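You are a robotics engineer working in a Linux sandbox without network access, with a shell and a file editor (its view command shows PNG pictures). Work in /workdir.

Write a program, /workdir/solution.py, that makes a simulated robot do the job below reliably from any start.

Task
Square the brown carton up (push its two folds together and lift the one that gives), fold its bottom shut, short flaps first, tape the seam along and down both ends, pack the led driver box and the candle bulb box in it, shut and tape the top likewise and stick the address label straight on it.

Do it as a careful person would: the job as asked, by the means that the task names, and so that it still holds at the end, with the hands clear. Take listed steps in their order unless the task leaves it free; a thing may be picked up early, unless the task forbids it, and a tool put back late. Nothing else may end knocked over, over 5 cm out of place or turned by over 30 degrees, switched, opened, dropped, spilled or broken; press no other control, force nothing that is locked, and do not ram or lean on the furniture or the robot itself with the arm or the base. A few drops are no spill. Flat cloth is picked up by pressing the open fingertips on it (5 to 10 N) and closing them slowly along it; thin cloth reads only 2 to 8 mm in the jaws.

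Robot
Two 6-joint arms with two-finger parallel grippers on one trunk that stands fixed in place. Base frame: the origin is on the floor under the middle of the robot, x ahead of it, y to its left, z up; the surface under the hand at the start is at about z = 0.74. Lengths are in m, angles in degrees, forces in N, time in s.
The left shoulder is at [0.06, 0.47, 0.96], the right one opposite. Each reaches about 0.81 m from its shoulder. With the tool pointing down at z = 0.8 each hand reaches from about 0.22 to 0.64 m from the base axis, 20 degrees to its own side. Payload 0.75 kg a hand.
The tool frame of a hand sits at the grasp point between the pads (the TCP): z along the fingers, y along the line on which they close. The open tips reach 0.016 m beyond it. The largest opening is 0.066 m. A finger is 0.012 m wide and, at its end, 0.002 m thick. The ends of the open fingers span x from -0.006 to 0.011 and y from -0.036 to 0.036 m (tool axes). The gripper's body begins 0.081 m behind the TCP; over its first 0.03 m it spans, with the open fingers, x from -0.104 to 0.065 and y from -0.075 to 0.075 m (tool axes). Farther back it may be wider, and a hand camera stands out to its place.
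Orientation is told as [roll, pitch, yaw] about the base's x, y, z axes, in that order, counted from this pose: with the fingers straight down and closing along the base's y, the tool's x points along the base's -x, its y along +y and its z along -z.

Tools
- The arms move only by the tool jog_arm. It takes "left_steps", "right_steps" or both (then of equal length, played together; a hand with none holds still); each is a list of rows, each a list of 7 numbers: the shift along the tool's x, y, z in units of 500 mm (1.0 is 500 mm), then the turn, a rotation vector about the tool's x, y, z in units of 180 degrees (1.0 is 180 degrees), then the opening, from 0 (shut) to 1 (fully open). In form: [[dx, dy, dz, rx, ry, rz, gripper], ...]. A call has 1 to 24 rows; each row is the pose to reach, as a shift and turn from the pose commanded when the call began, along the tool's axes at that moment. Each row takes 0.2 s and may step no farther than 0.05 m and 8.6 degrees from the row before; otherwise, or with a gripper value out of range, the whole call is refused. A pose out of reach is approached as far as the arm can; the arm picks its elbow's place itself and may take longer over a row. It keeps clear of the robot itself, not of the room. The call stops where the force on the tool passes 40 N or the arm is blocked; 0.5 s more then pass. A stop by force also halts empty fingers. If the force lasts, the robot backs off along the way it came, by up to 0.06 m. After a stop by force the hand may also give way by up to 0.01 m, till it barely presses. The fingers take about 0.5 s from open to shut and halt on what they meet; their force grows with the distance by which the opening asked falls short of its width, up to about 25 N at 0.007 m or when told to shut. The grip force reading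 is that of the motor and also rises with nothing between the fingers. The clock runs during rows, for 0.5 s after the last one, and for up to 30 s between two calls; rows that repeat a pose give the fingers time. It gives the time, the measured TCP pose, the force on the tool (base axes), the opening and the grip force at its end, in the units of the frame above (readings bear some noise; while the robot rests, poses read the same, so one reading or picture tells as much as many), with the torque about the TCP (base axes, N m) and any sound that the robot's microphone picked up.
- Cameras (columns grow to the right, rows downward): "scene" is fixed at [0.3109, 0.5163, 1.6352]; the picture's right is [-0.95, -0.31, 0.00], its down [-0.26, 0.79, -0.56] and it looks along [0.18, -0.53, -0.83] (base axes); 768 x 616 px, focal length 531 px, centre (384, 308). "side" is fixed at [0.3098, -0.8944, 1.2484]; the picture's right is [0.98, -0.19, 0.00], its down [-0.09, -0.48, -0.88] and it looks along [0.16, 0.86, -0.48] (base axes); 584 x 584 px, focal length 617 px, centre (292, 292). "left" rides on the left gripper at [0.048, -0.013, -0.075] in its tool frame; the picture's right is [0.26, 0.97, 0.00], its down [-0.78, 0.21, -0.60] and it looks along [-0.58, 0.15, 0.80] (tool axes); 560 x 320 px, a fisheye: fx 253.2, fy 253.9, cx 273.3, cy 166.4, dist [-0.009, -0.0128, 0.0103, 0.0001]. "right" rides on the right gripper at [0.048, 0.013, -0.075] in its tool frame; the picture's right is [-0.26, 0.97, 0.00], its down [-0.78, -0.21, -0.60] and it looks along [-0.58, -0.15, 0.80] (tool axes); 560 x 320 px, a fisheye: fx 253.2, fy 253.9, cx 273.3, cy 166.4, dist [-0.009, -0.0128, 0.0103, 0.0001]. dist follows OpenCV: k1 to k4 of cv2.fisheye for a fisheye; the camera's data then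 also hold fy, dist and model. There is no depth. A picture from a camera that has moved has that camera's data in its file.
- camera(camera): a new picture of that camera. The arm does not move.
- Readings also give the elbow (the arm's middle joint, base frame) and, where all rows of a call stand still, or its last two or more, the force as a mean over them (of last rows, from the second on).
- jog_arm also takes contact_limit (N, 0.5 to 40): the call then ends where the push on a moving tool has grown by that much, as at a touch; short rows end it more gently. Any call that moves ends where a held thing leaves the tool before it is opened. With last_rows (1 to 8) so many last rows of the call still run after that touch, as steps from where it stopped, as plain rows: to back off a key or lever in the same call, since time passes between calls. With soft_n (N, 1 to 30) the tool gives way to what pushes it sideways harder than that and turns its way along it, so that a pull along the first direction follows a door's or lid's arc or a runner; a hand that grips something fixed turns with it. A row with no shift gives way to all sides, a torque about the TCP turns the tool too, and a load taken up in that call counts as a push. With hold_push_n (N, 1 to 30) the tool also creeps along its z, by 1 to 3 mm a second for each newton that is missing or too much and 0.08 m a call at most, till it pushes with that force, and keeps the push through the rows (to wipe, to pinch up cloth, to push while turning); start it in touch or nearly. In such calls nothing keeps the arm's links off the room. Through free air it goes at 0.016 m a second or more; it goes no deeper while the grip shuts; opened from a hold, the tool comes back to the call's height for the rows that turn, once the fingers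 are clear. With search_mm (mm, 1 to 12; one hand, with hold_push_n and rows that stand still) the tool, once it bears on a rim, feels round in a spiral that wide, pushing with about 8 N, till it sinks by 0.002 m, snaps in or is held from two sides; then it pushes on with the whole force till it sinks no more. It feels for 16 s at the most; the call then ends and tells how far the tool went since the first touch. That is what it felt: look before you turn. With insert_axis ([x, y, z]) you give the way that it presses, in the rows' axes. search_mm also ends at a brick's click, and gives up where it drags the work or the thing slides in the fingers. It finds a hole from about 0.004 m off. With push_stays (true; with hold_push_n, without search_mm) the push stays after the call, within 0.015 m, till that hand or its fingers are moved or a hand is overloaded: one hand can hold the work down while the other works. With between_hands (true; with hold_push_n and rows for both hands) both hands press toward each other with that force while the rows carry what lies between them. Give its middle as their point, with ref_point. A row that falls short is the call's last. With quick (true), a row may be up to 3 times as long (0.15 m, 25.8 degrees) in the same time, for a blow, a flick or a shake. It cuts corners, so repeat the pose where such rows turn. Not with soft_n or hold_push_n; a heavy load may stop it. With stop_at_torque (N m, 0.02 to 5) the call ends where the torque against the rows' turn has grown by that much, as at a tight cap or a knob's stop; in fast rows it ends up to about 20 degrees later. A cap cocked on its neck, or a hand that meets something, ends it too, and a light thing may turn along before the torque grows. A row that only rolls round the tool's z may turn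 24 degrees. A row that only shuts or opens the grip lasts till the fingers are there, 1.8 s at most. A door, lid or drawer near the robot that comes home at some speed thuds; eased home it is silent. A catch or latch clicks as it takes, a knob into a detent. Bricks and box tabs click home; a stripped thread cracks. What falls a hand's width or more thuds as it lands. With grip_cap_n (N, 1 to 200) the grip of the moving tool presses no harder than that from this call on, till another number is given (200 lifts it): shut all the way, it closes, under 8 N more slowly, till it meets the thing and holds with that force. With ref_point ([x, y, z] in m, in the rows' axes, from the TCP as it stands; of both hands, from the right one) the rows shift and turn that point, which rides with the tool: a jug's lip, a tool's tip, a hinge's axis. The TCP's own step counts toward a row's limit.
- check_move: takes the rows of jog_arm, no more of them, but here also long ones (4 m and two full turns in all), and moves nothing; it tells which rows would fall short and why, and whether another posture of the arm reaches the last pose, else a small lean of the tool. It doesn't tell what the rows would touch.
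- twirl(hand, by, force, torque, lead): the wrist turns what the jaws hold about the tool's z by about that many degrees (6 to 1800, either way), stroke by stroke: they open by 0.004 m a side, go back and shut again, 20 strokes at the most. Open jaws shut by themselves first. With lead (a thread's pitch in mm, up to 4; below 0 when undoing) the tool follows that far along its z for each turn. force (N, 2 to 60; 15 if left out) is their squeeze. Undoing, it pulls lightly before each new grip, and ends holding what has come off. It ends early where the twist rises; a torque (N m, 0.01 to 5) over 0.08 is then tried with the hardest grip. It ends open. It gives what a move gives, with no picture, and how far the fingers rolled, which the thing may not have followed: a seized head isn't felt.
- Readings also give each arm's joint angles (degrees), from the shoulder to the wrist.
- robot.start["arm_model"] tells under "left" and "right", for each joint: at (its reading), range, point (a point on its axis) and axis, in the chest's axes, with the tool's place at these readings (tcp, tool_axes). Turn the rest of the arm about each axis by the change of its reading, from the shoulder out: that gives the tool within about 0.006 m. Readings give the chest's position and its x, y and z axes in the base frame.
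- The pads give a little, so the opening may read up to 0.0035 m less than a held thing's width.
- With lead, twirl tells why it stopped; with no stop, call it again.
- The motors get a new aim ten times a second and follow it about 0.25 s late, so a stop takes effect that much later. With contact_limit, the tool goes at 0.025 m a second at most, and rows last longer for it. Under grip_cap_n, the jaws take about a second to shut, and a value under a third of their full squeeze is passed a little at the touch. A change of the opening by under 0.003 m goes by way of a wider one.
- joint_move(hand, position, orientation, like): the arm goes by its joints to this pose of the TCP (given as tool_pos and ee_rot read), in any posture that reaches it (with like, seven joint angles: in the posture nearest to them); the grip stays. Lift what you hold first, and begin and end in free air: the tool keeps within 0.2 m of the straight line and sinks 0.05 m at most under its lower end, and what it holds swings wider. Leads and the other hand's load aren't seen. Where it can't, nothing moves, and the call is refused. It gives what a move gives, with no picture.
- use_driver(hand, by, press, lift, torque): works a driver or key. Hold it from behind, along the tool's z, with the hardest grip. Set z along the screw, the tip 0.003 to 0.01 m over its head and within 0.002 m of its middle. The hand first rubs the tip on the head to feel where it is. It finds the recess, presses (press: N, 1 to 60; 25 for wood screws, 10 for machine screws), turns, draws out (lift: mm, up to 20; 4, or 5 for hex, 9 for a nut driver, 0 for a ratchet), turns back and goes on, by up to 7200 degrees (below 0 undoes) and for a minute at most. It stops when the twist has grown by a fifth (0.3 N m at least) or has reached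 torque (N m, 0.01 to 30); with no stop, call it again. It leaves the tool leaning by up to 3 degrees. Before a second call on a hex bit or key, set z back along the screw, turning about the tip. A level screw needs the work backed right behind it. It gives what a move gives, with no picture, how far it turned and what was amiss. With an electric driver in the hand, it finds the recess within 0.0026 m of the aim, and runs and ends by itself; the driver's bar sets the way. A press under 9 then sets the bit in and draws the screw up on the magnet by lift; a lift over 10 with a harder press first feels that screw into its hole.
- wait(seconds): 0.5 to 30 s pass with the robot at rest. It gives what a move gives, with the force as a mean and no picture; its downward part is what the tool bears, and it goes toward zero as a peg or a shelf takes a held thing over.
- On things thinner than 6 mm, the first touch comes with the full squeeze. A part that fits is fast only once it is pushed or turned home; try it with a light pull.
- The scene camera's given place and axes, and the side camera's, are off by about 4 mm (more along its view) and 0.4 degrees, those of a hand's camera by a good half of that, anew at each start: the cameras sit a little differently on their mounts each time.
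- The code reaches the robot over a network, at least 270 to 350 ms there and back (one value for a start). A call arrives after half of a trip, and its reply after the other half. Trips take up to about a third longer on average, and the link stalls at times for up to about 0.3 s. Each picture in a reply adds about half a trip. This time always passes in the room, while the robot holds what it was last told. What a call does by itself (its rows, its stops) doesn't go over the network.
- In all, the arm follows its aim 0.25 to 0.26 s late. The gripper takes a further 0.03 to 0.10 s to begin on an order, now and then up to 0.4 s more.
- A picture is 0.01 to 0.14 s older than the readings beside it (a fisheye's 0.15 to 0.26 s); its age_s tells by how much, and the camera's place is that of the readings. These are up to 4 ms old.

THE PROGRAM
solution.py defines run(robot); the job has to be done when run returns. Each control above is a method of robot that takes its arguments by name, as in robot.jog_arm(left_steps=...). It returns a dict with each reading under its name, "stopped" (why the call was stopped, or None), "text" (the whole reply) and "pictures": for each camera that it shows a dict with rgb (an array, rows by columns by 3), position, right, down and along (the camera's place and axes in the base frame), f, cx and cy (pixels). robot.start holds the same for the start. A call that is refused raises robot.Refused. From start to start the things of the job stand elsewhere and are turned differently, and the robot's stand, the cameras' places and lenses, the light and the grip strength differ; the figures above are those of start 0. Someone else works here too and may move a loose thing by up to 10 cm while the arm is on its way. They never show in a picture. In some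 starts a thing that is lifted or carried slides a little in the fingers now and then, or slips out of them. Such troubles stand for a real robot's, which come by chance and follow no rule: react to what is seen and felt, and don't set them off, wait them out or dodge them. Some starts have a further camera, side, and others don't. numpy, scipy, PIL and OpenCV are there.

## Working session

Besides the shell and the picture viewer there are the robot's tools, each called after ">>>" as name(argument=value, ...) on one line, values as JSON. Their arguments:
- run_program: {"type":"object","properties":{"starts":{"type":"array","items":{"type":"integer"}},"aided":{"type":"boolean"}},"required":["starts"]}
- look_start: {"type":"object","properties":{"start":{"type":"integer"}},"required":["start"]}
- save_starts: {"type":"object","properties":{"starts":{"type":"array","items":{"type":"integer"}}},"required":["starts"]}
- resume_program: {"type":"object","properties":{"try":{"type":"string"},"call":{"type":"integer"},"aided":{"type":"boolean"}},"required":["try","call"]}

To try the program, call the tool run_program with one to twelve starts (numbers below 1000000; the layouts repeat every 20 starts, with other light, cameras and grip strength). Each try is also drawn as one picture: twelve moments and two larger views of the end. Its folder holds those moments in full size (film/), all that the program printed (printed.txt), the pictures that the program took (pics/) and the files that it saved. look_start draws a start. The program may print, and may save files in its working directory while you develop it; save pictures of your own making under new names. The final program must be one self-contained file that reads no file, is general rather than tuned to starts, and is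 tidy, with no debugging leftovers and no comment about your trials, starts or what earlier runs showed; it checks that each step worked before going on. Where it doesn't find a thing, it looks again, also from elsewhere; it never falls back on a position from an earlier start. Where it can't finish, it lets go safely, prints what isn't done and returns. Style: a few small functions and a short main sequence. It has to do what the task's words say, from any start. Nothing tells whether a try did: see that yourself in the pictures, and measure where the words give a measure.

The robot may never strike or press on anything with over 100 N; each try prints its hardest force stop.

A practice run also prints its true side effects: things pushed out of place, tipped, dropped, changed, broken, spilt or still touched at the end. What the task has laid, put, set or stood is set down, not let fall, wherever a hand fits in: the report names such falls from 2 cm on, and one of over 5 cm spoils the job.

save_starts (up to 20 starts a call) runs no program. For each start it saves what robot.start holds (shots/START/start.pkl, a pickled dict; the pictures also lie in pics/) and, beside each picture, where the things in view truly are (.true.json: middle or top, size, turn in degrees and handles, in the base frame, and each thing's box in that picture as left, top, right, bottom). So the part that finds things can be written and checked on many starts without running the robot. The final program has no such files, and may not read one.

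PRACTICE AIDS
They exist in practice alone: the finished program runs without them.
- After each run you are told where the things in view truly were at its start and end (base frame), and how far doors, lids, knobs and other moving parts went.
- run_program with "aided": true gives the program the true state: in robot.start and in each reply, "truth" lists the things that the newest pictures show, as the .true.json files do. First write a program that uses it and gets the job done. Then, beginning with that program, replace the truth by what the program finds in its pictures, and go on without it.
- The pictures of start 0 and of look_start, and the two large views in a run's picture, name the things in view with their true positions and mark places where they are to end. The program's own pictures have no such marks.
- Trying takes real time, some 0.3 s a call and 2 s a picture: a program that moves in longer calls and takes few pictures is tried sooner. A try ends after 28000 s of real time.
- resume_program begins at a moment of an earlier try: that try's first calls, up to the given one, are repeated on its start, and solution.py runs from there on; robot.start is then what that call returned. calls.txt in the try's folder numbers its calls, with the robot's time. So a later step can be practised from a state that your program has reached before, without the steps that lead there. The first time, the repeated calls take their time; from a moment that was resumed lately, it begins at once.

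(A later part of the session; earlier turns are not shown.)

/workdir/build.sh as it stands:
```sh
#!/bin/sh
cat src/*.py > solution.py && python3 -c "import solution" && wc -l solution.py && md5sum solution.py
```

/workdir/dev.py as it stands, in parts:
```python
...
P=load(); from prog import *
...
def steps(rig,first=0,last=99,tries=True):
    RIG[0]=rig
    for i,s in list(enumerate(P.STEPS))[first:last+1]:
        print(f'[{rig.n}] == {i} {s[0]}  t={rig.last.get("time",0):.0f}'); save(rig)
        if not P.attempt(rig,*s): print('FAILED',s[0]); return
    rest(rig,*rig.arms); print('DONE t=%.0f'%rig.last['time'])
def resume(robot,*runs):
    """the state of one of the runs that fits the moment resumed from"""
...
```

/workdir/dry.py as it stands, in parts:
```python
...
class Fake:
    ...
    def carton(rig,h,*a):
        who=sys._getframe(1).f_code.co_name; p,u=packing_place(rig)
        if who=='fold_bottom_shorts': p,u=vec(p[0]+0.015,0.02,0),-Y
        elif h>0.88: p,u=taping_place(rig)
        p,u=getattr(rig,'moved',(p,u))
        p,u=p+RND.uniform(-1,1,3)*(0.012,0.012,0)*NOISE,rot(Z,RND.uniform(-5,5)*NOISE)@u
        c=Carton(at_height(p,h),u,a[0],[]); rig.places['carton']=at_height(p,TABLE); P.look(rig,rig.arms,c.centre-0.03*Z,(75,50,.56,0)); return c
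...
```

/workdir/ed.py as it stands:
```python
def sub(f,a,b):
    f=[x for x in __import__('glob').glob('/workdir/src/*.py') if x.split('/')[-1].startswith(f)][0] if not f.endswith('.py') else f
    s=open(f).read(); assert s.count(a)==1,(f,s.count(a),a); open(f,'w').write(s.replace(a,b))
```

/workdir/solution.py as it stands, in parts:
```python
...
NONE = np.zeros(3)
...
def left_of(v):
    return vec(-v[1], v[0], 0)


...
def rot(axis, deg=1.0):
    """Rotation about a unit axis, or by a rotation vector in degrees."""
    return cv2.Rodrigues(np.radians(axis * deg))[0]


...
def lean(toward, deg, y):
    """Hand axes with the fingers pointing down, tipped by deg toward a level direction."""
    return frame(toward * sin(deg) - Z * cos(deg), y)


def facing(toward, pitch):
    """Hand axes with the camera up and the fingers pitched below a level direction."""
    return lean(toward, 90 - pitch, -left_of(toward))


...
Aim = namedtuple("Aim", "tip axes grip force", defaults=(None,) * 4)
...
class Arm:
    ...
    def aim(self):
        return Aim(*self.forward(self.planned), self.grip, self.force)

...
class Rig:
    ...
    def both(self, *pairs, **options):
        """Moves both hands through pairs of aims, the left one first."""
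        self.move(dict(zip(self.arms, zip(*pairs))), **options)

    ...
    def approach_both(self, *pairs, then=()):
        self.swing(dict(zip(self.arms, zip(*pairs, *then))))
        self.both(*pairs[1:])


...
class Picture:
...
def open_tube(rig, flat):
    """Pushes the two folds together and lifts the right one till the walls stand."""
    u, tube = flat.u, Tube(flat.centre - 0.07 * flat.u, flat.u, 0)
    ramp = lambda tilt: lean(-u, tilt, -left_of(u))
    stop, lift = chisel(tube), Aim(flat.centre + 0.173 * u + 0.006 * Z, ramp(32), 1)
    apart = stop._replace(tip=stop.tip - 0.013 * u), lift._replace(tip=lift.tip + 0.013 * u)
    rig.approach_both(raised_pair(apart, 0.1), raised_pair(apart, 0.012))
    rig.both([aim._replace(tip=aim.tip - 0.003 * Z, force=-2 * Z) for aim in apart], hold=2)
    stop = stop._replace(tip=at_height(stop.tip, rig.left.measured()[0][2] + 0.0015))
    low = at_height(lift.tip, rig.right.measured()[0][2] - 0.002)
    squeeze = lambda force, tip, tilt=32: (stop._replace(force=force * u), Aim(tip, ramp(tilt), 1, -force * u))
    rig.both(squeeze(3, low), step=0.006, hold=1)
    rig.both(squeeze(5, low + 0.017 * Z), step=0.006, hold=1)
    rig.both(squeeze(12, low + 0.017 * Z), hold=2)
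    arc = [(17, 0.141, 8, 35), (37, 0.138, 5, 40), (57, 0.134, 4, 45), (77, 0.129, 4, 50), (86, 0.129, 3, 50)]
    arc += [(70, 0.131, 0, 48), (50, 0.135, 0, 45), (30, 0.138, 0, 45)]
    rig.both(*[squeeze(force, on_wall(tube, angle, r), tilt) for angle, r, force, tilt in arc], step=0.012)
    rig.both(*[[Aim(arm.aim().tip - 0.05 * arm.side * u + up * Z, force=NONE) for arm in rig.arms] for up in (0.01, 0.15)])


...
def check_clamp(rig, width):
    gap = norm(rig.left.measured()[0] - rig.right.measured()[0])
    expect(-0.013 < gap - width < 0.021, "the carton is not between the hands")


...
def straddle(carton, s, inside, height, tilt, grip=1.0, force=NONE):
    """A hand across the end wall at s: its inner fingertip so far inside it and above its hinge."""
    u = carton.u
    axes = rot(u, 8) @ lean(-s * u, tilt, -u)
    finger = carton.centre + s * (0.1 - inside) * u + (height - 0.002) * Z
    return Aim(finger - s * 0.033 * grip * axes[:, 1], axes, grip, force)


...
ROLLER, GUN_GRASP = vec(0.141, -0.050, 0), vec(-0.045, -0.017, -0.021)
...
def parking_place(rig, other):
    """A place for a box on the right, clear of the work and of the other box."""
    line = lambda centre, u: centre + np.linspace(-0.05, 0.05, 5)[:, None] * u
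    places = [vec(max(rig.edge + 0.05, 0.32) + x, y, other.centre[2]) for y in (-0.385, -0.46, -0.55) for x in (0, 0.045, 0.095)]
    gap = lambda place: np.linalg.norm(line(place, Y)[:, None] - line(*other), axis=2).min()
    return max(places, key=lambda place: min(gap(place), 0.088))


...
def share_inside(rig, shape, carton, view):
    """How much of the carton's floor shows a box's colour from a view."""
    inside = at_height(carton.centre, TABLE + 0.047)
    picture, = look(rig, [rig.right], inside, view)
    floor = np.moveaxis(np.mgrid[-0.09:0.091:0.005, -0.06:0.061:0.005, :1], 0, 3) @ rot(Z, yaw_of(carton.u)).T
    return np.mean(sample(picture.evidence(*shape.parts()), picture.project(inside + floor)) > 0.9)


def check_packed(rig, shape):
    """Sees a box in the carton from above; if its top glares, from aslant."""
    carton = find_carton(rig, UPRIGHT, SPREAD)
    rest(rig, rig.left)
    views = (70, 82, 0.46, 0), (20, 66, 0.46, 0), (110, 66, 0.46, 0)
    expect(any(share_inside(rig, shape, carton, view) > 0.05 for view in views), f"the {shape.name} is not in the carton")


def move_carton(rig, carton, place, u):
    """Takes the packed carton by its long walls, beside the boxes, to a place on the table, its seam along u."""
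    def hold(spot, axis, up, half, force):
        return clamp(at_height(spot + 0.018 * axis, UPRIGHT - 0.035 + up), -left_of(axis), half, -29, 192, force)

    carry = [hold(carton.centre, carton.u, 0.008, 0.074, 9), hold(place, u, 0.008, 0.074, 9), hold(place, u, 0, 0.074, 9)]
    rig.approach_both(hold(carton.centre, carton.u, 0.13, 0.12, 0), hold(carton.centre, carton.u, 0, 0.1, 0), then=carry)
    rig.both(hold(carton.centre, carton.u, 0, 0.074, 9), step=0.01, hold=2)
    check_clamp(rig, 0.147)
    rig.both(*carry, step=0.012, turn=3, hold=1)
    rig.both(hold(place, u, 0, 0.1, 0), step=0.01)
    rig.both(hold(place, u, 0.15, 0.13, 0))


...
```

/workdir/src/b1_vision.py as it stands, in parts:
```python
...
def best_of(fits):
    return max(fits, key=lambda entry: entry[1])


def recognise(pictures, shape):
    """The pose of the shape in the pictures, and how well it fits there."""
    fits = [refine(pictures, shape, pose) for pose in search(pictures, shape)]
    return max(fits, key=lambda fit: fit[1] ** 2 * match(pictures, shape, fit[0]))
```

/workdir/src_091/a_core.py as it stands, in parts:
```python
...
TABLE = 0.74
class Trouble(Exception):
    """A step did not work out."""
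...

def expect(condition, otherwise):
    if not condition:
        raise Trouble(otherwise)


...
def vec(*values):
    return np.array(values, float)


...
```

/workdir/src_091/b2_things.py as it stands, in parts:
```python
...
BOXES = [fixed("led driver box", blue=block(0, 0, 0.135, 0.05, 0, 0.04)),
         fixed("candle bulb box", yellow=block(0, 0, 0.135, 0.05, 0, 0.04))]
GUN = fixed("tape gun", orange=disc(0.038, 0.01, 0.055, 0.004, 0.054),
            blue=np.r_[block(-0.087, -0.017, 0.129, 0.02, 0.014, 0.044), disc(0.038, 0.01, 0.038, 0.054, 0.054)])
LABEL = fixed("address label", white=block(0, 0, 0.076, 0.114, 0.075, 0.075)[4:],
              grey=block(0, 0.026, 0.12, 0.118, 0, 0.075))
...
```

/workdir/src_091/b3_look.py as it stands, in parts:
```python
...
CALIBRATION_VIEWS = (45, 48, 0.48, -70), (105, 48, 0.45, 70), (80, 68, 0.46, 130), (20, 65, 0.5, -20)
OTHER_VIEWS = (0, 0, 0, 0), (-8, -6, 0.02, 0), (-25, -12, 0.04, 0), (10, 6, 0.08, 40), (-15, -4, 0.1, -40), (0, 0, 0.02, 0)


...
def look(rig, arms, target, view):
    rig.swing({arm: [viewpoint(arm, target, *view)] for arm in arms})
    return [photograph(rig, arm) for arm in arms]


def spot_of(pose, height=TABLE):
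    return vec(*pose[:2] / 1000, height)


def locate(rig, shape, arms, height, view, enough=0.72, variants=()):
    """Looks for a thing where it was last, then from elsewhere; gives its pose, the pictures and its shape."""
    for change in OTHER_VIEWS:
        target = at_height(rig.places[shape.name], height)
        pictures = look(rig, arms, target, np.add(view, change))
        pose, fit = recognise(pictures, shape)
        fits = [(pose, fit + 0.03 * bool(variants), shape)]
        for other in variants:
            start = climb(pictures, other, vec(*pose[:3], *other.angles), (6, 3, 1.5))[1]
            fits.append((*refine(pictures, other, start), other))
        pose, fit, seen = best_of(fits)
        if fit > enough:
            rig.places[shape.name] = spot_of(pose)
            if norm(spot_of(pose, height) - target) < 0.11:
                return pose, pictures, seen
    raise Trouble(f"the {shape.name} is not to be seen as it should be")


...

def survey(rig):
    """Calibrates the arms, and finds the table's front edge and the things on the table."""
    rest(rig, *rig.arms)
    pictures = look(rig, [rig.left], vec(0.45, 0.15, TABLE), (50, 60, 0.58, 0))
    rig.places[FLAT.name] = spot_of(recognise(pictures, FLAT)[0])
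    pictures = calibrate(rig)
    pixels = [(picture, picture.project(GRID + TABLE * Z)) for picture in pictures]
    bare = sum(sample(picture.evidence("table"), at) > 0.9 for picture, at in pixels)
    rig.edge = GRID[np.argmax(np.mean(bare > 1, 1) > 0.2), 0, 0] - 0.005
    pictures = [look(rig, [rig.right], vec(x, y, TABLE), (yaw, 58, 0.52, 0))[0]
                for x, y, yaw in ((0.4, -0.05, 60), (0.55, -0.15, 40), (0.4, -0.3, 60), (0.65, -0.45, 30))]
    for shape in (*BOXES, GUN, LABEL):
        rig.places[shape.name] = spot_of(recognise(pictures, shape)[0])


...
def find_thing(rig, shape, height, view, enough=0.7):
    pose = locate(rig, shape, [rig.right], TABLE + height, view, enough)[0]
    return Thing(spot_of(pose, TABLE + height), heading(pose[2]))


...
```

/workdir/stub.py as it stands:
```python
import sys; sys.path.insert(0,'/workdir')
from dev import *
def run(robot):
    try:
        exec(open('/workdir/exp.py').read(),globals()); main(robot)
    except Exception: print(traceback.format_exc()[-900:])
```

```bash
cd /workdir && python3 - <<'E'
from ed import *
L='/workdir/src/b3_look.py'
sub('a','''def expect(condition, otherwise):''','''class Unseen(Trouble):
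    """A thing was not found where it was looked for."""


def expect(condition, otherwise):''')
sub(L,'''    raise Trouble(f"the {shape.name} is not to be seen as it should be")''','''    raise Unseen(f"the {shape.name} is not to be seen as it should be")''')
sub(L,'''def survey(rig):
''','''def sweep(rig, shapes):
    """Looks all over the right half of the table and notes where the loose things seem to be."""
    pictures = [look(rig, [rig.right], vec(x, y, TABLE), (yaw, 58, 0.52, 0))[0] for x, y, yaw in SWEEP_VIEWS]
    for shape in shapes:
        pose, fit = recognise(pictures, shape)
        if fit < 0.6:
            pose, fit = best_of([(pose, fit), *(recognise([picture], shape) for picture in pictures)])
        if fit > 0.4 or shape.name not in rig.places:
            rig.places[shape.name] = spot_of(pose)


def survey(rig):
''')
sub(L,'''    pictures = [look(rig, [rig.right], vec(x, y, TABLE), (yaw, 58, 0.52, 0))[0]
                for x, y, yaw in ((0.4, -0.05, 60), (0.55, -0.15, 40), (0.4, -0.3, 60), (0.65, -0.45, 30))]
    for shape in (*BOXES, GUN, LABEL):
        rig.places[shape.name] = spot_of(recognise(pictures, shape)[0])
''','''    sweep(rig, (*BOXES, GUN, LABEL))
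''')
sub(L,'''OTHER_VIEWS = (0, 0, 0, 0), (-8, -6, 0.02, 0), (-25, -12, 0.04, 0), (10, 6, 0.08, 40), (-15, -4, 0.1, -40), (0, 0, 0.02, 0)
''','''OTHER_VIEWS = ((0, 0, 0, 0), (-8, -6, 0.02, 0), (-25, -12, 0.04, 0), (10, 6, 0.08, 40), (-15, -4, 0.1, -40),
               (0, 0, 0.02, 0))
# Where a search of the table looks, and at which yaw.
SWEEP_VIEWS = (0.4, -0.05, 60), (0.55, -0.15, 40), (0.4, -0.3, 60), (0.65, -0.45, 30), (0.42, -0.52, 45)
''')
sub(L,'''    pose = locate(rig, shape, [rig.right], TABLE + height, view, enough)[0]
''','''    """Looks for a loose thing round its last place and, failing that, all over the table."""
    find = partial(locate, rig, shape, [rig.right], TABLE + height, view, enough)
    try:
        pose = find()[0]
    except Unseen:
        sweep(rig, [shape])
        pose = find()[0]
''')
E
./build.sh; awk 'length>120{print FILENAME": "FNR": "length}' src/*.py; cat src/d_tape.py src/f_label.py
```

```text
1704 solution.py
3dcdec07bd0eea0f014b1c88c68b54f9  solution.py
src/c_carton.py: 101: 123
src/d_tape.py: 53: 121
src/e_pack.py: 76: 129
src/e_pack.py: 133: 122
src/e_pack.py: 141: 122
src/e_pack.py: 142: 121
src/f_label.py: 28: 125


# ---------------------------------------------------------------- taping

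# In the gun's own axes (x from the handle to the head, z along the roll's axle), from its middle.
ROLLER, GUN_GRASP = vec(0.141, -0.050, 0), vec(-0.045, -0.017, -0.021)
ROLLER_RADIUS = 0.0125

# The gun in the jaws: where the fingertips are on it, their angle to its handle, and how far
# the roller's push pries it round between them.
Hold = namedtuple("Hold", "tip pivot pry")


def in_hand(arm, pose):
    """The gun's origin and axes from the fingertips' x and z on it in mm, the pivot, the pry and its twist."""
    tip, axes = arm.measured()
    gun = axes @ rot(Z, pose[4]) @ facing(X, pose[2]).T @ rot(Z, pose[3])
    return tip - gun @ vec(pose[0] / 1000, GUN_GRASP[1], 0.029 + pose[1] / 1000), gun


def check_hold(rig):
    """Brings the hold on the gun up to date from a picture, and sees that the gun has not slid in the jaws."""
    arm, hold = rig.right, rig.hold
    expect(0.015 < arm.width < 0.035, "the tape gun is not in the jaws")
    shape = GUN._replace(parts=lambda *angles: GUN.parts(), angles=(0, 0), spread=(4, 3), place=partial(in_hand, arm))
    pictures = [photograph(rig, arm)]
    starts = [vec(1000 * hold.tip[0], 1000 * hold.tip[2] + up, hold.pivot + more, 0, 0)
              for up, more in ((0, -9), (0, 0), (0, 9), (18, 0), (18, -15))]
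    pose, fit = best_of(refine(pictures, shape, start, (24, 16, 10, 6, 4)) for start in starts)
    if fit > 0.45:
        rig.hold = hold = hold._replace(tip=vec(pose[0] / 1000, GUN_GRASP[1], pose[1] / 1000), pivot=pose[2])
    axes = facing(X, hold.pivot)
    arm.contact, arm.load = axes.T @ (ROLLER - hold.tip), (axes.T @ (0.02 * X - hold.tip), 3.0)
    expect(hold.tip[2] < -0.003 and abs(hold.pivot - 39) < 13, "the tape gun has slid in the jaws")
    return fit


def gun_aim(rig, roller, way, slope, force=NONE):
    """The hand for the roller at a point, with the handle rising at that slope along the tape's way."""
    tip, pivot, pry = rig.hold
    x, y = -way * cos(slope) - Z * sin(slope), -way * sin(slope) + Z * cos(slope)
    for skew in range(16):
        gun = rot(y, skew) @ np.c_[x, y, np.cross(x, y)]
        aim = Aim(roller + gun @ (tip - ROLLER), gun @ rot(Z, -pry) @ facing(X, pivot), 0, force)
        if rig.right.stretch(aim.tip, aim.axes) < REACH:
            break
    return aim


def feel_pry(rig, point, normal):
    """Reckons the pry from where the hand is, given that the roller bears on a face."""
    tip, axes = rig.right.measured()
    gap = lambda pry: (tip + axes @ facing(X, rig.hold.pivot).T @ rot(Z, pry) @ (ROLLER - rig.hold.tip) - point) @ normal
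    options = np.clip(rig.hold.pry + np.arange(-3, 3.1, 0.5), -8, 10)
    rig.hold = rig.hold._replace(pry=min(options, key=lambda pry: abs(gap(pry) - ROLLER_RADIUS)))


def roll(rig, edge, way, pry, *strokes, step=0.007, **options):
    """Takes the roller through strokes: how far along and above an edge it is, the slope, and its push and lift."""
    rig.hold = rig.hold if pry is None else rig.hold._replace(pry=pry)
    rig.go(rig.right, *[gun_aim(rig, edge + along * way + up * Z, way, slope, push * way + lift * Z)
                        for along, up, slope, push, lift in strokes], step=step, **options)


def gun_grasp(arm, gun, spot=GUN_GRASP):
    """The open hand round the gun's handle, flatter if it is far and turned if the wrist would be at its stop."""
    tip = gun.centre + rot(Z, yaw_of(gun.u)) @ spot
    pitch = np.interp(arm.stretch(tip, facing(gun.u, 62)), (0.545, 0.575), (62, 53))
    for yaw in (0, 3, -3, 6, -6, 9, -9, 12, -12):
        aim = Aim(tip, facing(rot(Z, yaw) @ gun.u, pitch), 0.8)
        if all(abs(arm.postures(*pose[:2])[0][5]) < HIGH[5] - 4 for pose in (aim, *over_gun(arm, aim))):
            break
    return aim


def over_gun(arm, grasp):
    """The way from where the gun is gripped up and back toward the shoulder."""
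    back = unit(at_height(arm.shoulder - grasp.tip, 0))
    return [grasp._replace(tip=grasp.tip + out * back + up * Z) for out, up in ((0, 0.09), (0.02, 0.16), (0.1, 0.28))]


def grip_gun(rig):
    """Grips the tape gun by its handle."""
    arm, gun = rig.right, find_gun(rig)
    grasp = gun_grasp(arm, gun)
    rig.approach(arm, *over_gun(arm, grasp)[1::-1], then=[grasp], hold=1)
    gun = confirm(rig, arm, GUN, gun)
    grasp = gun_grasp(arm, gun)
    rig.go(arm, grasp._replace(tip=grasp.tip - 0.045 * grasp.axes[:, 2]), grasp, step=0.012, hold=1)
    rig.go(arm, Aim(grip=0), hold=5, grip_cap_n=15)
    expect(0.015 < arm.width < 0.03, "the tape gun is not in the jaws")
    rig.home, rig.put_back = rig.home or gun, return_gun


def lift_gun(rig):
    """Lifts the gun in a light grip, so that its head sinks till its handle lies well between the fingers.

    The outstretched arm cannot bear it, so a far gun is first drawn nearer with its head on the table.
    """
    arm, grasp = rig.right, rig.right.aim()
    out = at_height(grasp.tip - arm.shoulder, 0)
    near = grasp._replace(tip=grasp.tip - max(norm(out) - 0.575, 0) * unit(out))
    rig.hold, arm.load = Hold(GUN_GRASP + 0.006 * Z, 38, 0), (vec(0.035, 0, 0.055), 3.0)
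    rig.go(arm, raised(grasp, 0.018), raised(near, 0.035), *over_gun(arm, near), step=0.014, hold=2)
    rig.go(arm, Aim(grip=0), hold=2, grip_cap_n=200)
    expect(check_hold(rig) > 0.45, "the tape gun does not lie well in the jaws")


def return_gun(rig):
    """Lays the tape gun where it was."""
    arm = rig.right
    grasp = gun_grasp(arm, rig.home, rig.hold.tip - (0.002, 0, 0.003))._replace(grip=0)
    rig.approach(arm, *over_gun(arm, grasp)[::-1], step=0.02)
    arm.contact, arm.load = NONE, (NONE, 0.0)
    rig.go(arm, raised(grasp, 0.004), step=0.008, hold=1)
    rig.go(arm, Aim(grip=0.8), hold=2)
    rig.home = rig.put_back = None
    rig.shift(arm, 0.01 * Z - 0.06 * grasp.axes[:, 2], step=0.015)
    rig.shift(arm, 0.12 * Z)


def hold_seam(rig, carton):
    """Shuts both long flaps, and keeps them shut with the left fingers astride the seam, toward its near end."""
    u, left = carton.u, left_of(carton.u)
    shut = on_long(carton._replace(centre=carton.centre + 0.04 * u - 0.025 * left), 1, 90, press=1.4)
    spot = Aim(carton.centre - 0.053 * u + 0.008 * Z, facing(rot(Z, -14) @ u, 55), 1)
    over = spot._replace(tip=spot.tip + 0.007 * left)
    rig.approach_both((raised(over, 0.09), raised(shut, 0.09)), (raised(over, 0.06), raised(shut, 0.045)))
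    rig.go(rig.right, shut, step=0.008, hold=1)
    rig.go(rig.left, raised(over, 0.03), spot._replace(grip=0.85, force=-16 * Z), step=0.008, hold=1)
    rig.shift(rig.right, 0.1 * Z - 0.03 * left)
    expect(rig.left.measured()[0][2] < spot.tip[2] + 0.006, "the long flaps do not shut")


def hold_beside_seam(rig, carton):
    """Moves the left hand out of the gun's way, to press on the left flap alone."""
    inward = -left_of(carton.u)
    spot = Aim(carton.centre - 0.05 * inward + 0.008 * Z, lean(inward, 52, left_of(inward)), 0.7)
    aside = spot._replace(tip=spot.tip - 0.06 * inward + 0.03 * Z)
    rig.shift(rig.left, 0.014 * Z)
    rig.go(rig.left, Aim(rig.left.aim().tip - 0.1 * inward), aside, raised(spot, 0.015), raised(spot, 0.004))
    rig.go(rig.left, spot._replace(force=-16 * Z), hold=1)


def roll_up_far_wall(rig, edge, way, push):
    """Sticks the tape's end on the far wall and rolls it up to the edge; tells whether tape ran."""
    rig.hold = rig.hold._replace(pry=0)
    rig.approach(rig.right, *[gun_aim(rig, edge - 0.025 * way + up * Z, way, 68) for up in (0.07, 0.03)],
                 then=[gun_aim(rig, edge + 0.2 * way, way, 45)], step=0.015)
    check_hold(rig)
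    roll(rig, edge, way, 0, (-0.025, 0, 74, 0, 0), (-0.022, -0.041, 76, 0, 0), step=0.012)
    roll(rig, edge, way, 2, (-ROLLER_RADIUS, -0.041, 76, push, 0), hold=1)
    rig.heard = ""
    for up in (-0.042, -0.026, -0.006):
        feel_pry(rig, edge, -way)
        roll(rig, edge, way, None, (-ROLLER_RADIUS, up, 76, push, 1))
    roll(rig, edge, way, 0.5 * rig.hold.pry, (-0.014, 0.008, 74, 1.5, 0))
    return "rip" in rig.heard


def roll_along(rig, edge, way, *spots):
    """Rolls the tape along the top, to so far from the far edge."""
    rig.heard = ""
    for along in spots:
        roll(rig, edge, way, None, (along, ROLLER_RADIUS, np.interp(along, (0, 0.2), (58, 44)), 1.5, -6), step=0.01)
        feel_pry(rig, edge, Z)
    expect("rip" in rig.heard and "snap" not in rig.heard, "the tape has torn off on the top")


def roll_down_near_wall(rig, edge, way):
    """Takes the roller round the near edge, and rolls the tape down the wall."""
    give = np.clip(rig.hold.pry, 2, 6)
    roll(rig, edge, way, 0.5 * give, (-0.014, 0.014, 42, 0.5, -2))
    roll(rig, edge, way, 0, (-0.008, 0.022, 38, 0, 0), (0.02, 0.016, 32, 0, 0))
    roll(rig, edge, way, -0.35 * give, (0.025, 0, 27, 0, 0), (0.022, -0.018, 26, 0, 0))
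    roll(rig, edge, way, -0.7 * give, (ROLLER_RADIUS, -0.018, 26, -5, 0), hold=1)
    rig.heard = ""
    for up in (-0.011, -0.027, -0.044):
        feel_pry(rig, edge, way)
        roll(rig, edge, way, None, (ROLLER_RADIUS, up, 26, -5.5, 0))
    expect("rip" in rig.heard and "snap" not in rig.heard, "the tape does not run down the near wall")


def cut_tape(rig, edge, way):
    """Tips the blade against the near wall till the tape snaps, and takes the gun away."""
    for slope in range(40, 65, 4):
        feel_pry(rig, edge, way)
        roll(rig, edge, way, None, (ROLLER_RADIUS, -0.042, slope, -3.5, 0), turn=3, hold=1)
        if "snap" in rig.heard:
            break
    roll(rig, edge, way, None, (0.03, -0.035, 52, 0, 0), (0.03, 0.04, 54, 0, 0), step=0.015)


def lay_tape(rig, carton):
    """Runs the gun up the far wall, along the seam and down the near wall."""
    way = -carton.u
    far, near = [carton.centre + s * 0.1037 * way + 0.0037 * Z for s in (-1, 1)]
    expect(any(roll_up_far_wall(rig, far, way, push) for push in (5, 6.5, 8)), "the tape does not stick")
    roll(rig, far, way, 0, (-0.014, 0.022, 70, 0, 0), (0, 0.028, 64, 0, 0), (0.01, 0.022, 60, 0, 0))
    roll(rig, far, way, 1.5, (0.01, 0.014, 58, 0, -3))
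    roll_along(rig, far, way, 0.014, 0.05)
    hold_beside_seam(rig, carton)
    check_hold(rig)
    roll_along(rig, far, way, 0.1, 0.15, 0.183)
    roll_down_near_wall(rig, near, way)
    cut_tape(rig, near, way)


def lift_clear(rig):
    """Takes what the right hand carries up and off to the right, if it is near the carton."""
    arm = rig.right
    tip, axes = arm.aim()[:2]
    lowest = tip + axes @ arm.contact
    if norm(at_height(lowest, TABLE) - rig.places[FLAT.name]) < 0.2:
        rig.shift(arm, max(INVERTED + 0.08 - lowest[2], 0) * Z, step=0.015)
        rig.shift(arm, vec(-0.03, -0.08, 0))


def tape_seam(rig, height):
    """Tapes the upper seam, from down the far wall to down the near one."""
    carton = find_carton(rig, height, HALF_SHUT)
    hold_seam(rig, carton)
    grip_gun(rig)
    lift_gun(rig)
    lay_tape(rig, carton)
    lift_clear(rig)
    rig.shift(rig.left, 0.02 * Z, step=0.008)
    rig.shift(rig.left, 0.05 * Z + 0.12 * left_of(carton.u))
    return_gun(rig)


def tint(pictures, points, across):
    """By how much the colour is deeper at each point than beside it, in the picture that shows it best."""
    def depth(picture, offsets):
        return np.median([sample(picture.hsv[1], picture.project(points + offset * across)) for offset in offsets], 0)
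    return np.max([(depth(picture, (-0.012, -0.006, 0.006, 0.012)) - depth(picture, (-0.05, -0.042, 0.042, 0.05)))
                   * sample(picture.free, picture.project(points)) for picture in pictures], 0)


def check_tape(rig, height):
    """Sees that tape runs all along the seam and down both ends."""
    expect(rig.home is None, "the tape gun is not back in its place")
    centre, u, _, pictures = find_carton(rig, height, SHUT)
    rig.swing({rig.left: [viewpoint(rig.left, centre - 0.06 * u, 35, 42, 0.46, 0)],
               rig.right: [viewpoint(rig.right, centre + 0.09 * u, 115, 38, 0.44, 0)]})
    ends = [photograph(rig, arm) for arm in rig.arms]
    seam = centre + 0.004 * Z + np.linspace(-0.09, 0.09, 10)[:, None] * u
    legs = [centre + s * 0.104 * u - np.linspace(0.012, 0.036, 4)[:, None] * Z for s in (-1, 1)]
    tints = [tint(pictures + ends, seam, left_of(u)), *[tint([end], leg, left_of(u)) for end, leg in zip(ends, legs)]]
    expect(np.concatenate(tints).min() > 0.05, "some of the tape is missing")


# ---------------------------------------------------------------- labelling

def pinch(toward, pitch):
    """Hand axes with one finger above the other, pitched below a level direction, the camera on the left."""
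    return lean(toward, 90 - pitch, Z)


def take_label(rig):
    """Peels the label off the feeder by the end that stands out; returns its angle to the fingers."""
    arm, label = rig.right, find_label(rig)
    along = left_of(label.u)
    toward = heading(np.clip(yaw_of(along), -14, 40))
    grasp = Aim(label.centre - 0.044 * along - 0.003 * Z, pinch(toward, 24), 0.45)
    back = grasp._replace(tip=grasp.tip - 0.035 * toward)
    rig.approach(arm, raised(back, 0.1), back)
    rig.go(arm, grasp, step=0.01, hold=1)
    rig.go(arm, Aim(grip=0), hold=3)
    expect(arm.width < 0.0055, "the jaws caught the feeder")
    peel = ((0, 0.013, 30), (0.004, 0.028, 35), (0.01, 0.048, 35), (0.008, 0.073, 30), (-0.03, 0.13, 20))
    rig.go(arm, *[Aim(grasp.tip + on * along + up * Z, pinch(toward, pitch)) for on, up, pitch in peel], step=0.008)
    return 0.78 * (yaw_of(along) - yaw_of(toward))    # bent by the peeling, it swings toward the fingers' line


def dab(carton, along, grip, force=0.0, up=0.0):
    """The left fingertips on the carton's top, so far along the seam and astride it."""
    return Aim(carton.centre + along * carton.u + (0.005 + up) * Z, lean(-carton.u, 12, left_of(carton.u)), grip, -force * Z)


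def lay_label(rig, carton, angle):
    """Lays the label on the carton from its far end, and presses it down."""
    u, top = carton.u, carton.centre + 0.0037 * Z
    toward = rot(Z, -angle) @ u
    swing = lambda slope: Aim(top + 0.057 * u + 0.101 * (Z * sin(slope) - u * cos(slope)),
                              pinch(toward, np.interp(slope, [4, 35], [24, 20])), 0)
    rig.approach(rig.right, raised(swing(35), 0.07), raised(swing(35), 0.02), then=[swing(4)])
    rig.go(rig.right, *map(swing, (35, 25, 15, 8, 4)), step=0.005, hold=1)
    rig.approach(rig.left, dab(carton, 0.015, 0.6, up=0.08), dab(carton, 0.015, 0.6, up=0.01))
    rig.go(rig.left, dab(carton, 0.015, 0.6, 8), hold=1)
    rig.go(rig.right, Aim(rig.right.aim().tip + 0.003 * Z, grip=0.1), hold=2)
    rig.shift(rig.right, -0.04 * toward + 0.002 * Z, step=0.006)
    rig.shift(rig.right, -0.04 * toward + 0.08 * Z - 0.08 * left_of(u))
    for along, grip in product((0.045, 0.015, -0.015, -0.045), (0.85, 0.3)):
        rig.go(rig.left, Aim(rig.left.aim().tip + 0.012 * Z, force=NONE), dab(carton, along, grip, up=0.012), hold=1)
        rig.go(rig.left, dab(carton, along, grip, 8), hold=1)
    rig.shift(rig.left, 0.1 * Z)


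def turn_for_label(rig):
    move_carton(rig, find_carton(rig, UPRIGHT, SHUT), vec(taping_place(rig)[0][0], 0.12, TABLE), heading(22))


def stick_label(rig):
    """Takes the label from the feeder to the carton's top."""
    carton = find_carton(rig, UPRIGHT, SHUT)
    lay_label(rig, carton, take_label(rig))


def check_label(rig):
    """Sees that the label lies straight on the carton's top, in the picture that shows it better."""
    centre, u, _, pictures = find_carton(rig, UPRIGHT, SHUT)
    starts = [climb([picture], STUCK_LABEL, vec(*1000 * centre[:2], yaw_of(u)), (6, 3, 1.5))[1] for picture in pictures]
    pose, fit = best_of(refine([picture], STUCK_LABEL, start) for picture, start in zip(pictures, starts))
    expect(fit > 0.4 and norm(spot_of(pose, UPRIGHT) - centre) < 0.035, "the label is not on the carton")
    expect(abs(pose[2] - yaw_of(u)) < 7, "the label is askew")
```

```bash
cd /workdir && python3 - <<'E'
from ed import *
sub('c','''    rig.both(*[[Aim(arm.aim().tip - 0.05 * arm.side * u + up * Z, force=NONE) for arm in rig.arms] for up in (0.01, 0.15)])''','''    rig.both(*[[Aim(arm.aim().tip - 0.05 * arm.side * u + up * Z, force=NONE) for arm in rig.arms]
               for up in (0.01, 0.15)])''')
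sub('d','''    gap = lambda pry: (tip + axes @ facing(X, rig.hold.pivot).T @ rot(Z, pry) @ (ROLLER - rig.hold.tip) - point) @ normal
''','''    gun = axes @ facing(X, rig.hold.pivot).T
    gap = lambda pry: (tip + gun @ rot(Z, pry) @ (ROLLER - rig.hold.tip) - point) @ normal
''')
sub('e','''    places = [vec(max(rig.edge + 0.05, 0.32) + x, y, other.centre[2]) for y in (-0.385, -0.46, -0.55) for x in (0, 0.045, 0.095)]''','''    places = [vec(max(rig.edge + 0.05, 0.32) + x, y, other.centre[2])
              for y, x in product((-0.385, -0.46, -0.55), (0, 0.045, 0.095))]''')
sub('e','''    expect(any(share_inside(rig, shape, carton, view) > 0.05 for view in views), f"the {shape.name} is not in the carton")''','''    seen = any(share_inside(rig, shape, carton, view) > 0.05 for view in views)
    expect(seen, f"the {shape.name} is not in the carton")''')
sub('e','''    carry = [hold(carton.centre, carton.u, 0.008, 0.074, 9), hold(place, u, 0.008, 0.074, 9), hold(place, u, 0, 0.074, 9)]
    rig.approach_both(hold(carton.centre, carton.u, 0.13, 0.12, 0), hold(carton.centre, carton.u, 0, 0.1, 0), then=carry)
    rig.both(hold(carton.centre, carton.u, 0, 0.074, 9), step=0.01, hold=2)
    check_clamp(rig, 0.147)
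    rig.both(*carry, step=0.012, turn=3, hold=1)
    rig.both(hold(place, u, 0, 0.1, 0), step=0.01)
    rig.both(hold(place, u, 0.15, 0.13, 0))''','''    here, there = partial(hold, carton.centre, carton.u), partial(hold, place, u)
    carry = [here(0.008, 0.074, 9), there(0.008, 0.074, 9), there(0, 0.074, 9)]
    rig.approach_both(here(0.13, 0.12, 0), here(0, 0.1, 0), then=carry)
    rig.both(here(0, 0.074, 9), step=0.01, hold=2)
    check_clamp(rig, 0.147)
    rig.both(*carry, step=0.012, turn=3, hold=1)
    rig.both(there(0, 0.1, 0), step=0.01)
    rig.both(there(0.15, 0.13, 0))''')
sub('f','''    return Aim(carton.centre + along * carton.u + (0.005 + up) * Z, lean(-carton.u, 12, left_of(carton.u)), grip, -force * Z)''','''    u = carton.u
    return Aim(carton.centre + along * u + (0.005 + up) * Z, lean(-u, 12, left_of(u)), grip, -force * Z)''')
E
./build.sh; awk 'length>120{print FILENAME": "FNR": "length}' src/*.py; grep -E "== (8|11) " runs/096_start111/log.txt
cat > exp.py <<'E'
def main(robot):
    rig=resume(robot,'096_start111')
    print(rig.places)
    rig.places['tape gun']=vec(0.45,-0.15,TABLE); rig.places['led driver box']=vec(0.7,-0.1,TABLE);  rig.places['candle bulb box']=vec(0.6,-0.6,TABLE)
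    _l=P.locate; lost=set()
    def locate(rig,shape,*a):
        if shape.name in('tape gun','led driver box') and shape.name not in lost:
            lost.add(shape.name); raise P.Unseen('pretend')
        return _l(rig,shape,*a)
    P.locate=locate
    steps(rig,8,17)
E
cp stub.py solution.py
```

```text
1710 solution.py
3b34600f91be5a69fb8e03306a92e035  solution.py
[213] == 8 tape the bottom  t=584
[320] == 11 pack the led driver box  t=864
```

>>> resume_program(try="096_start111", call=213, aided=true)

```text
start 111: the program ran to its end; ended at 1513 s after 358 calls; force stops 0; side effects: none; picture: runs/105_start111/film.png
truly, at the start (base frame, m): brown carton middle [0.398, 0.082, 0.742], turned -70.0 degrees; led driver box middle [0.337, -0.233, 0.76], turned -67.0 degrees; brown carton inside top [0.357, 0.066, 0.813], turned -70.0 degrees; candle bulb box middle [0.471, -0.287, 0.76], turned 94.0 degrees; address label middle [0.602, -0.194, 0.815], turned -62.0 degrees; brown carton right bottom flap middle [0.38, -0.106, 0.744], turned to -0.0 degrees (shut 90.0, open 0.0); brown carton back bottom flap middle [0.366, -0.079, 0.751], turned to 0.0 degrees (shut 90.0, open 0.0); brown carton left bottom flap middle [0.311, 0.081, 0.748], turned to 0.0 degrees (shut 90.0, open 0.0); brown carton front bottom flap middle [0.317, 0.052, 0.742], turned to 0.0 degrees (shut 90.0, open 0.0); brown carton right wall middle [0.458, -0.078, 0.744], turned to 2.0 degrees (shut 90.0, open 0.0); brown carton back wall middle [0.447, -0.049, 0.751], turned to 178.0 degrees (shut 90.0, open 0.0); brown carton left wall middle [0.388, 0.11, 0.748], turned to 2.0 degrees (shut 90.0, open 0.0); label feeder middle [0.625, -0.182, 0.777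], turned -62.0 degrees; brown carton right top flap middle [0.535, -0.049, 0.744], turned to -0.0 degrees (shut 90.0, open 0.0); brown carton left top flap middle [0.465, 0.139, 0.748], turned to 0.0 degrees (shut 90.0, open 0.0); brown carton back top flap middle [0.528, -0.019, 0.751], turned to 0.0 degrees (shut 90.0, open 0.0)
truly, at the end (base frame, m): brown carton middle [0.38, 0.057, 0.792], turned -158.0 degrees; led driver box middle [0.388, 0.096, 0.767], turned 23.0 degrees; brown carton inside top [0.353, 0.124, 0.748], turned -158.0 degrees; candle bulb box middle [0.362, 0.162, 0.767], turned -157.0 degrees; address label middle [0.348, 0.118, 0.845], turned -68.0 degrees; brown carton back top flap middle [0.334, 0.155, 0.843], turned to 90.2 degrees (shut 90.0, open 0.0); brown carton back wall middle [0.321, 0.188, 0.792], turned to 92.8 degrees (shut 90.0, open 0.0); brown carton left top flap middle [0.412, 0.146, 0.839], turned to 89.9 degrees (shut 90.0, open 0.0); red banana plug middle [0.519, -0.56, 0.746], turned 0.0 degrees; brown carton right top flap middle [0.288, 0.1, 0.837], turned to 93.9 degrees (shut 90.0, open 0.0); red banana plug middle [0.561, -0.56, 0.746], turned 0.0 degrees; brown carton left wall middle [0.445, 0.16, 0.792], turned to 87.2 degrees (shut 90.0, open 0.0); brown carton front top flap middle [0.367, 0.09, 0.843], turned to 90.2 degrees (shut 90.0, open 0.0); brown carton back bottom flap middle [0.334, 0.155, 0.742], turned to 90.0 degrees (shut 90.0, open 0.0)
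truly, parts that move: brown carton right bottom flap turns from 90 (shut) to 0 (open) degrees: -0 at the start, -0 to 172 on the way, 89.7 at the end; brown carton back bottom flap turns from 90 (shut) to 0 (open) degrees: 0 at the start, 0 to 91 on the way, 90 at the end; brown carton left bottom flap turns from 90 (shut) to 0 (open) degrees: 0 at the start, 0 to 172 on the way, 89.8 at the end; brown carton front bottom flap turns from 90 (shut) to 0 (open) degrees: 0 at the start, -4.2 to 91 on the way, 90 at the end; brown carton right wall turns from 90 (shut) to 0 (open) degrees: 2 at the start, 2 to 135 on the way, 87.2 at the end; brown carton back wall turns from 90 (shut) to 0 (open) degrees: 178 at the start, 45 to 178 on the way, 92.8 at the end; brown carton left wall turns from 90 (shut) to 0 (open) degrees: 2 at the start, 2 to 135 on the way, 87.2 at the end; brown carton right top flap turns from 90 (shut) to 0 (open) degrees: -0 at the start, -0 to 172 on the way, 93.9 at the end
```

```bash
cd /workdir && ./build.sh; grep -vE "hold|tints|gap|>>" runs/105_start111/log.txt | cut -c1-140
```

```text
1710 solution.py
3b34600f91be5a69fb8e03306a92e035  solution.py
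from (0.33166247903553614, '/workdir/runs/096_start111/state_213.pkl')
{'carton': array([ 0.3476, -0.0297,  0.74  ]), 'led driver box': array([ 0.3223, -0.3804,  0.74  ]), 'candle bulb box': array([ 0.418 , -0.3
[213] == 8 tape the bottom  t=585
[216] see carton fit 0.95 true [349, -32, -23, -3, 110, 110, 46, 47] err [-1, 3, -1] ang [-2, 95, 95, 46, 41]
[233] see tape g fit 0.91 true [676, -378, 1] err [0, -1, 0]
[235] see tape g fit 0.93 true [676, -378, 1] err [-1, -1, 0]
[238] confirm fit 0.82 true [676, -378, 1] err [0, 0, 0]
[293] see carton fit 0.93 true [349, -33, -23, -3, 105, 106, 91, 91] err [-1, 2, -1] ang [-2, 90, 90, 90, 90]
[298] == 9 turn the carton over  t=792
[303] see carton fit 0.94 true [349, -33, -23, -3, 105, 106, 91, 91] err [-1, 2, -2] ang [-2, 90, 90, 90, 82]
[316] see carton fit 0.91 true [365, 6, -25, -3, 0, 0, 1, -1] err [-1, 3, -1] ang [3, 4, 0, -1, 2]
[316] == 10 spread the top flaps  t=845
[319] see carton fit 0.90 true [365, 6, -25, -3, 0, 0, 1, -1] err [-1, 2, -1] ang [3, 3, 0, 0, 5]
[330] see carton fit 0.90 true [364, 5, -25, -3, 0, 0, -35, -34] err [0, 3, -1] ang [2, 3, 1, -31, -33]
[330] == 11 pack the led driver box  t=888
[333] see carton fit 0.92 true [364, 5, -25, -3, 0, 0, -35, -34] err [-1, 2, -1] ang [2, 3, 1, -30, -32]
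[343] see led dr fit 0.92 true [323, -382, -89] err [-2, 2, 0]
[345] see led dr fit 0.97 true [323, -382, -89] err [-1, 2, -1]
[349] confirm fit 1.00 true [323, -382, -89] err [0, 0, -1]
[362] see carton fit 0.93 true [361, -4, -26, -3, 0, 0, -35, -34] err [-1, 1, -1] ang [2, 3, 0, -30, -33]
    share 0.23
[365] == 12 pack the candle bulb box  t=972
[368] see carton fit 0.89 true [361, -4, -26, -3, 0, 0, -35, -34] err [0, 3, -1] ang [2, 3, 1, -31, -32]
[370] see candle fit 0.98 true [417, -383, 91] err [1, 2, 0]
[372] see candle fit 1.00 true [417, -383, 91] err [0, 1, -1]
[376] confirm fit 1.00 true [417, -383, 91] err [0, -1, 0]
[389] see carton fit 0.92 true [364, 2, -26, -3, 0, 0, -34, -33] err [-1, 3, -1] ang [2, 3, 0, -32, -32]
    share 0.19
[392] == 13 fold the top flaps  t=1048
[395] see carton fit 0.91 true [364, 2, -26, -3, 0, 0, -34, -33] err [-1, 3, -1] ang [2, 3, 0, -31, -32]
[404] see carton fit 0.88 true [365, 3, -27, -3, 0, 0, -4, -2] err [-1, 2, -1] ang [3, 3, 0, 0, 1]
[426] see carton fit 0.93 true [366, -5, -27, -3, 94, 89, 53, 48] err [-1, 2, -1] ang [4, 95, 95, 52, 55]
[426] == 14 turn the carton for taping  t=1136
[428] see addres fit 0.81 true [602, -194, -62] err [0, 2, -1]
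[431] see carton fit 0.93 true [366, -5, -27, -3, 94, 89, 53, 48] err [-1, 2, -1] ang [4, 95, 95, 51, 56]
[439] == 15 tape the top  t=1170
[444] see carton fit 0.94 true [351, -27, -22, -3, 94, 89, 53, 48] err [-1, 2, -1] ang [4, 95, 95, 52, 56]
[453] see tape g fit 0.93 true [679, -380, 1] err [-1, -1, 0]
[456] confirm fit 0.83 true [679, -380, 1] err [-1, 0, 0]
[510] see carton fit 0.93 true [351, -29, -21, -3, 94, 90, 90, 90] err [-1, 2, -1] ang [4, 90, 90, 85, 90]
[515] == 16 turn the carton toward the label  t=1363
[520] see carton fit 0.92 true [351, -29, -21, -3, 94, 90, 90, 90] err [-1, 2, -1] ang [4, 90, 90, 90, 90]
[527] == 17 stick the label on  t=1403
[531] see carton fit 0.90 true [350, 123, 22, -3, 94, 90, 90, 90] err [1, 2, 0] ang [2, 90, 90, 90, 90]
[534] see carton fit 0.96 true [350, 123, 22, -3, 94, 90, 90, 90] err [0, 1, 0] ang [2, 90, 90, 79, 84]
[536] see addres fit 0.83 true [602, -194, -62] err [-1, 2, -1]
[570] see carton fit 0.90 true [350, 122, 22, -3, 94, 90, 90, 90] err [0, 1, 0] ang [1, 90, 90, 90, 90]
    label fit 0.94 [-4 -4 0] 0.6
DONE t=1512
```

```bash
cd /workdir && cp -r src src_092 && cp solution.py solution_092.py && md5sum solution.py && head -5 solution.py && grep -nE "truth|open\(|pickle|import dev" solution.py; ls -d runs/*_start3[0-9][0-9] shots/3[0-9][0-9] 2>/dev/null
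```

```text
3b34600f91be5a69fb8e03306a92e035  solution.py
"""Squares up a flat carton, tapes its bottom, packs two boxes, tapes its top and labels it.

Lengths are in m, angles in degrees, forces in N. A hand's place is the point between its
fingertips; its axes are the columns of a matrix, z along the fingers and y across the jaws.
"""
```

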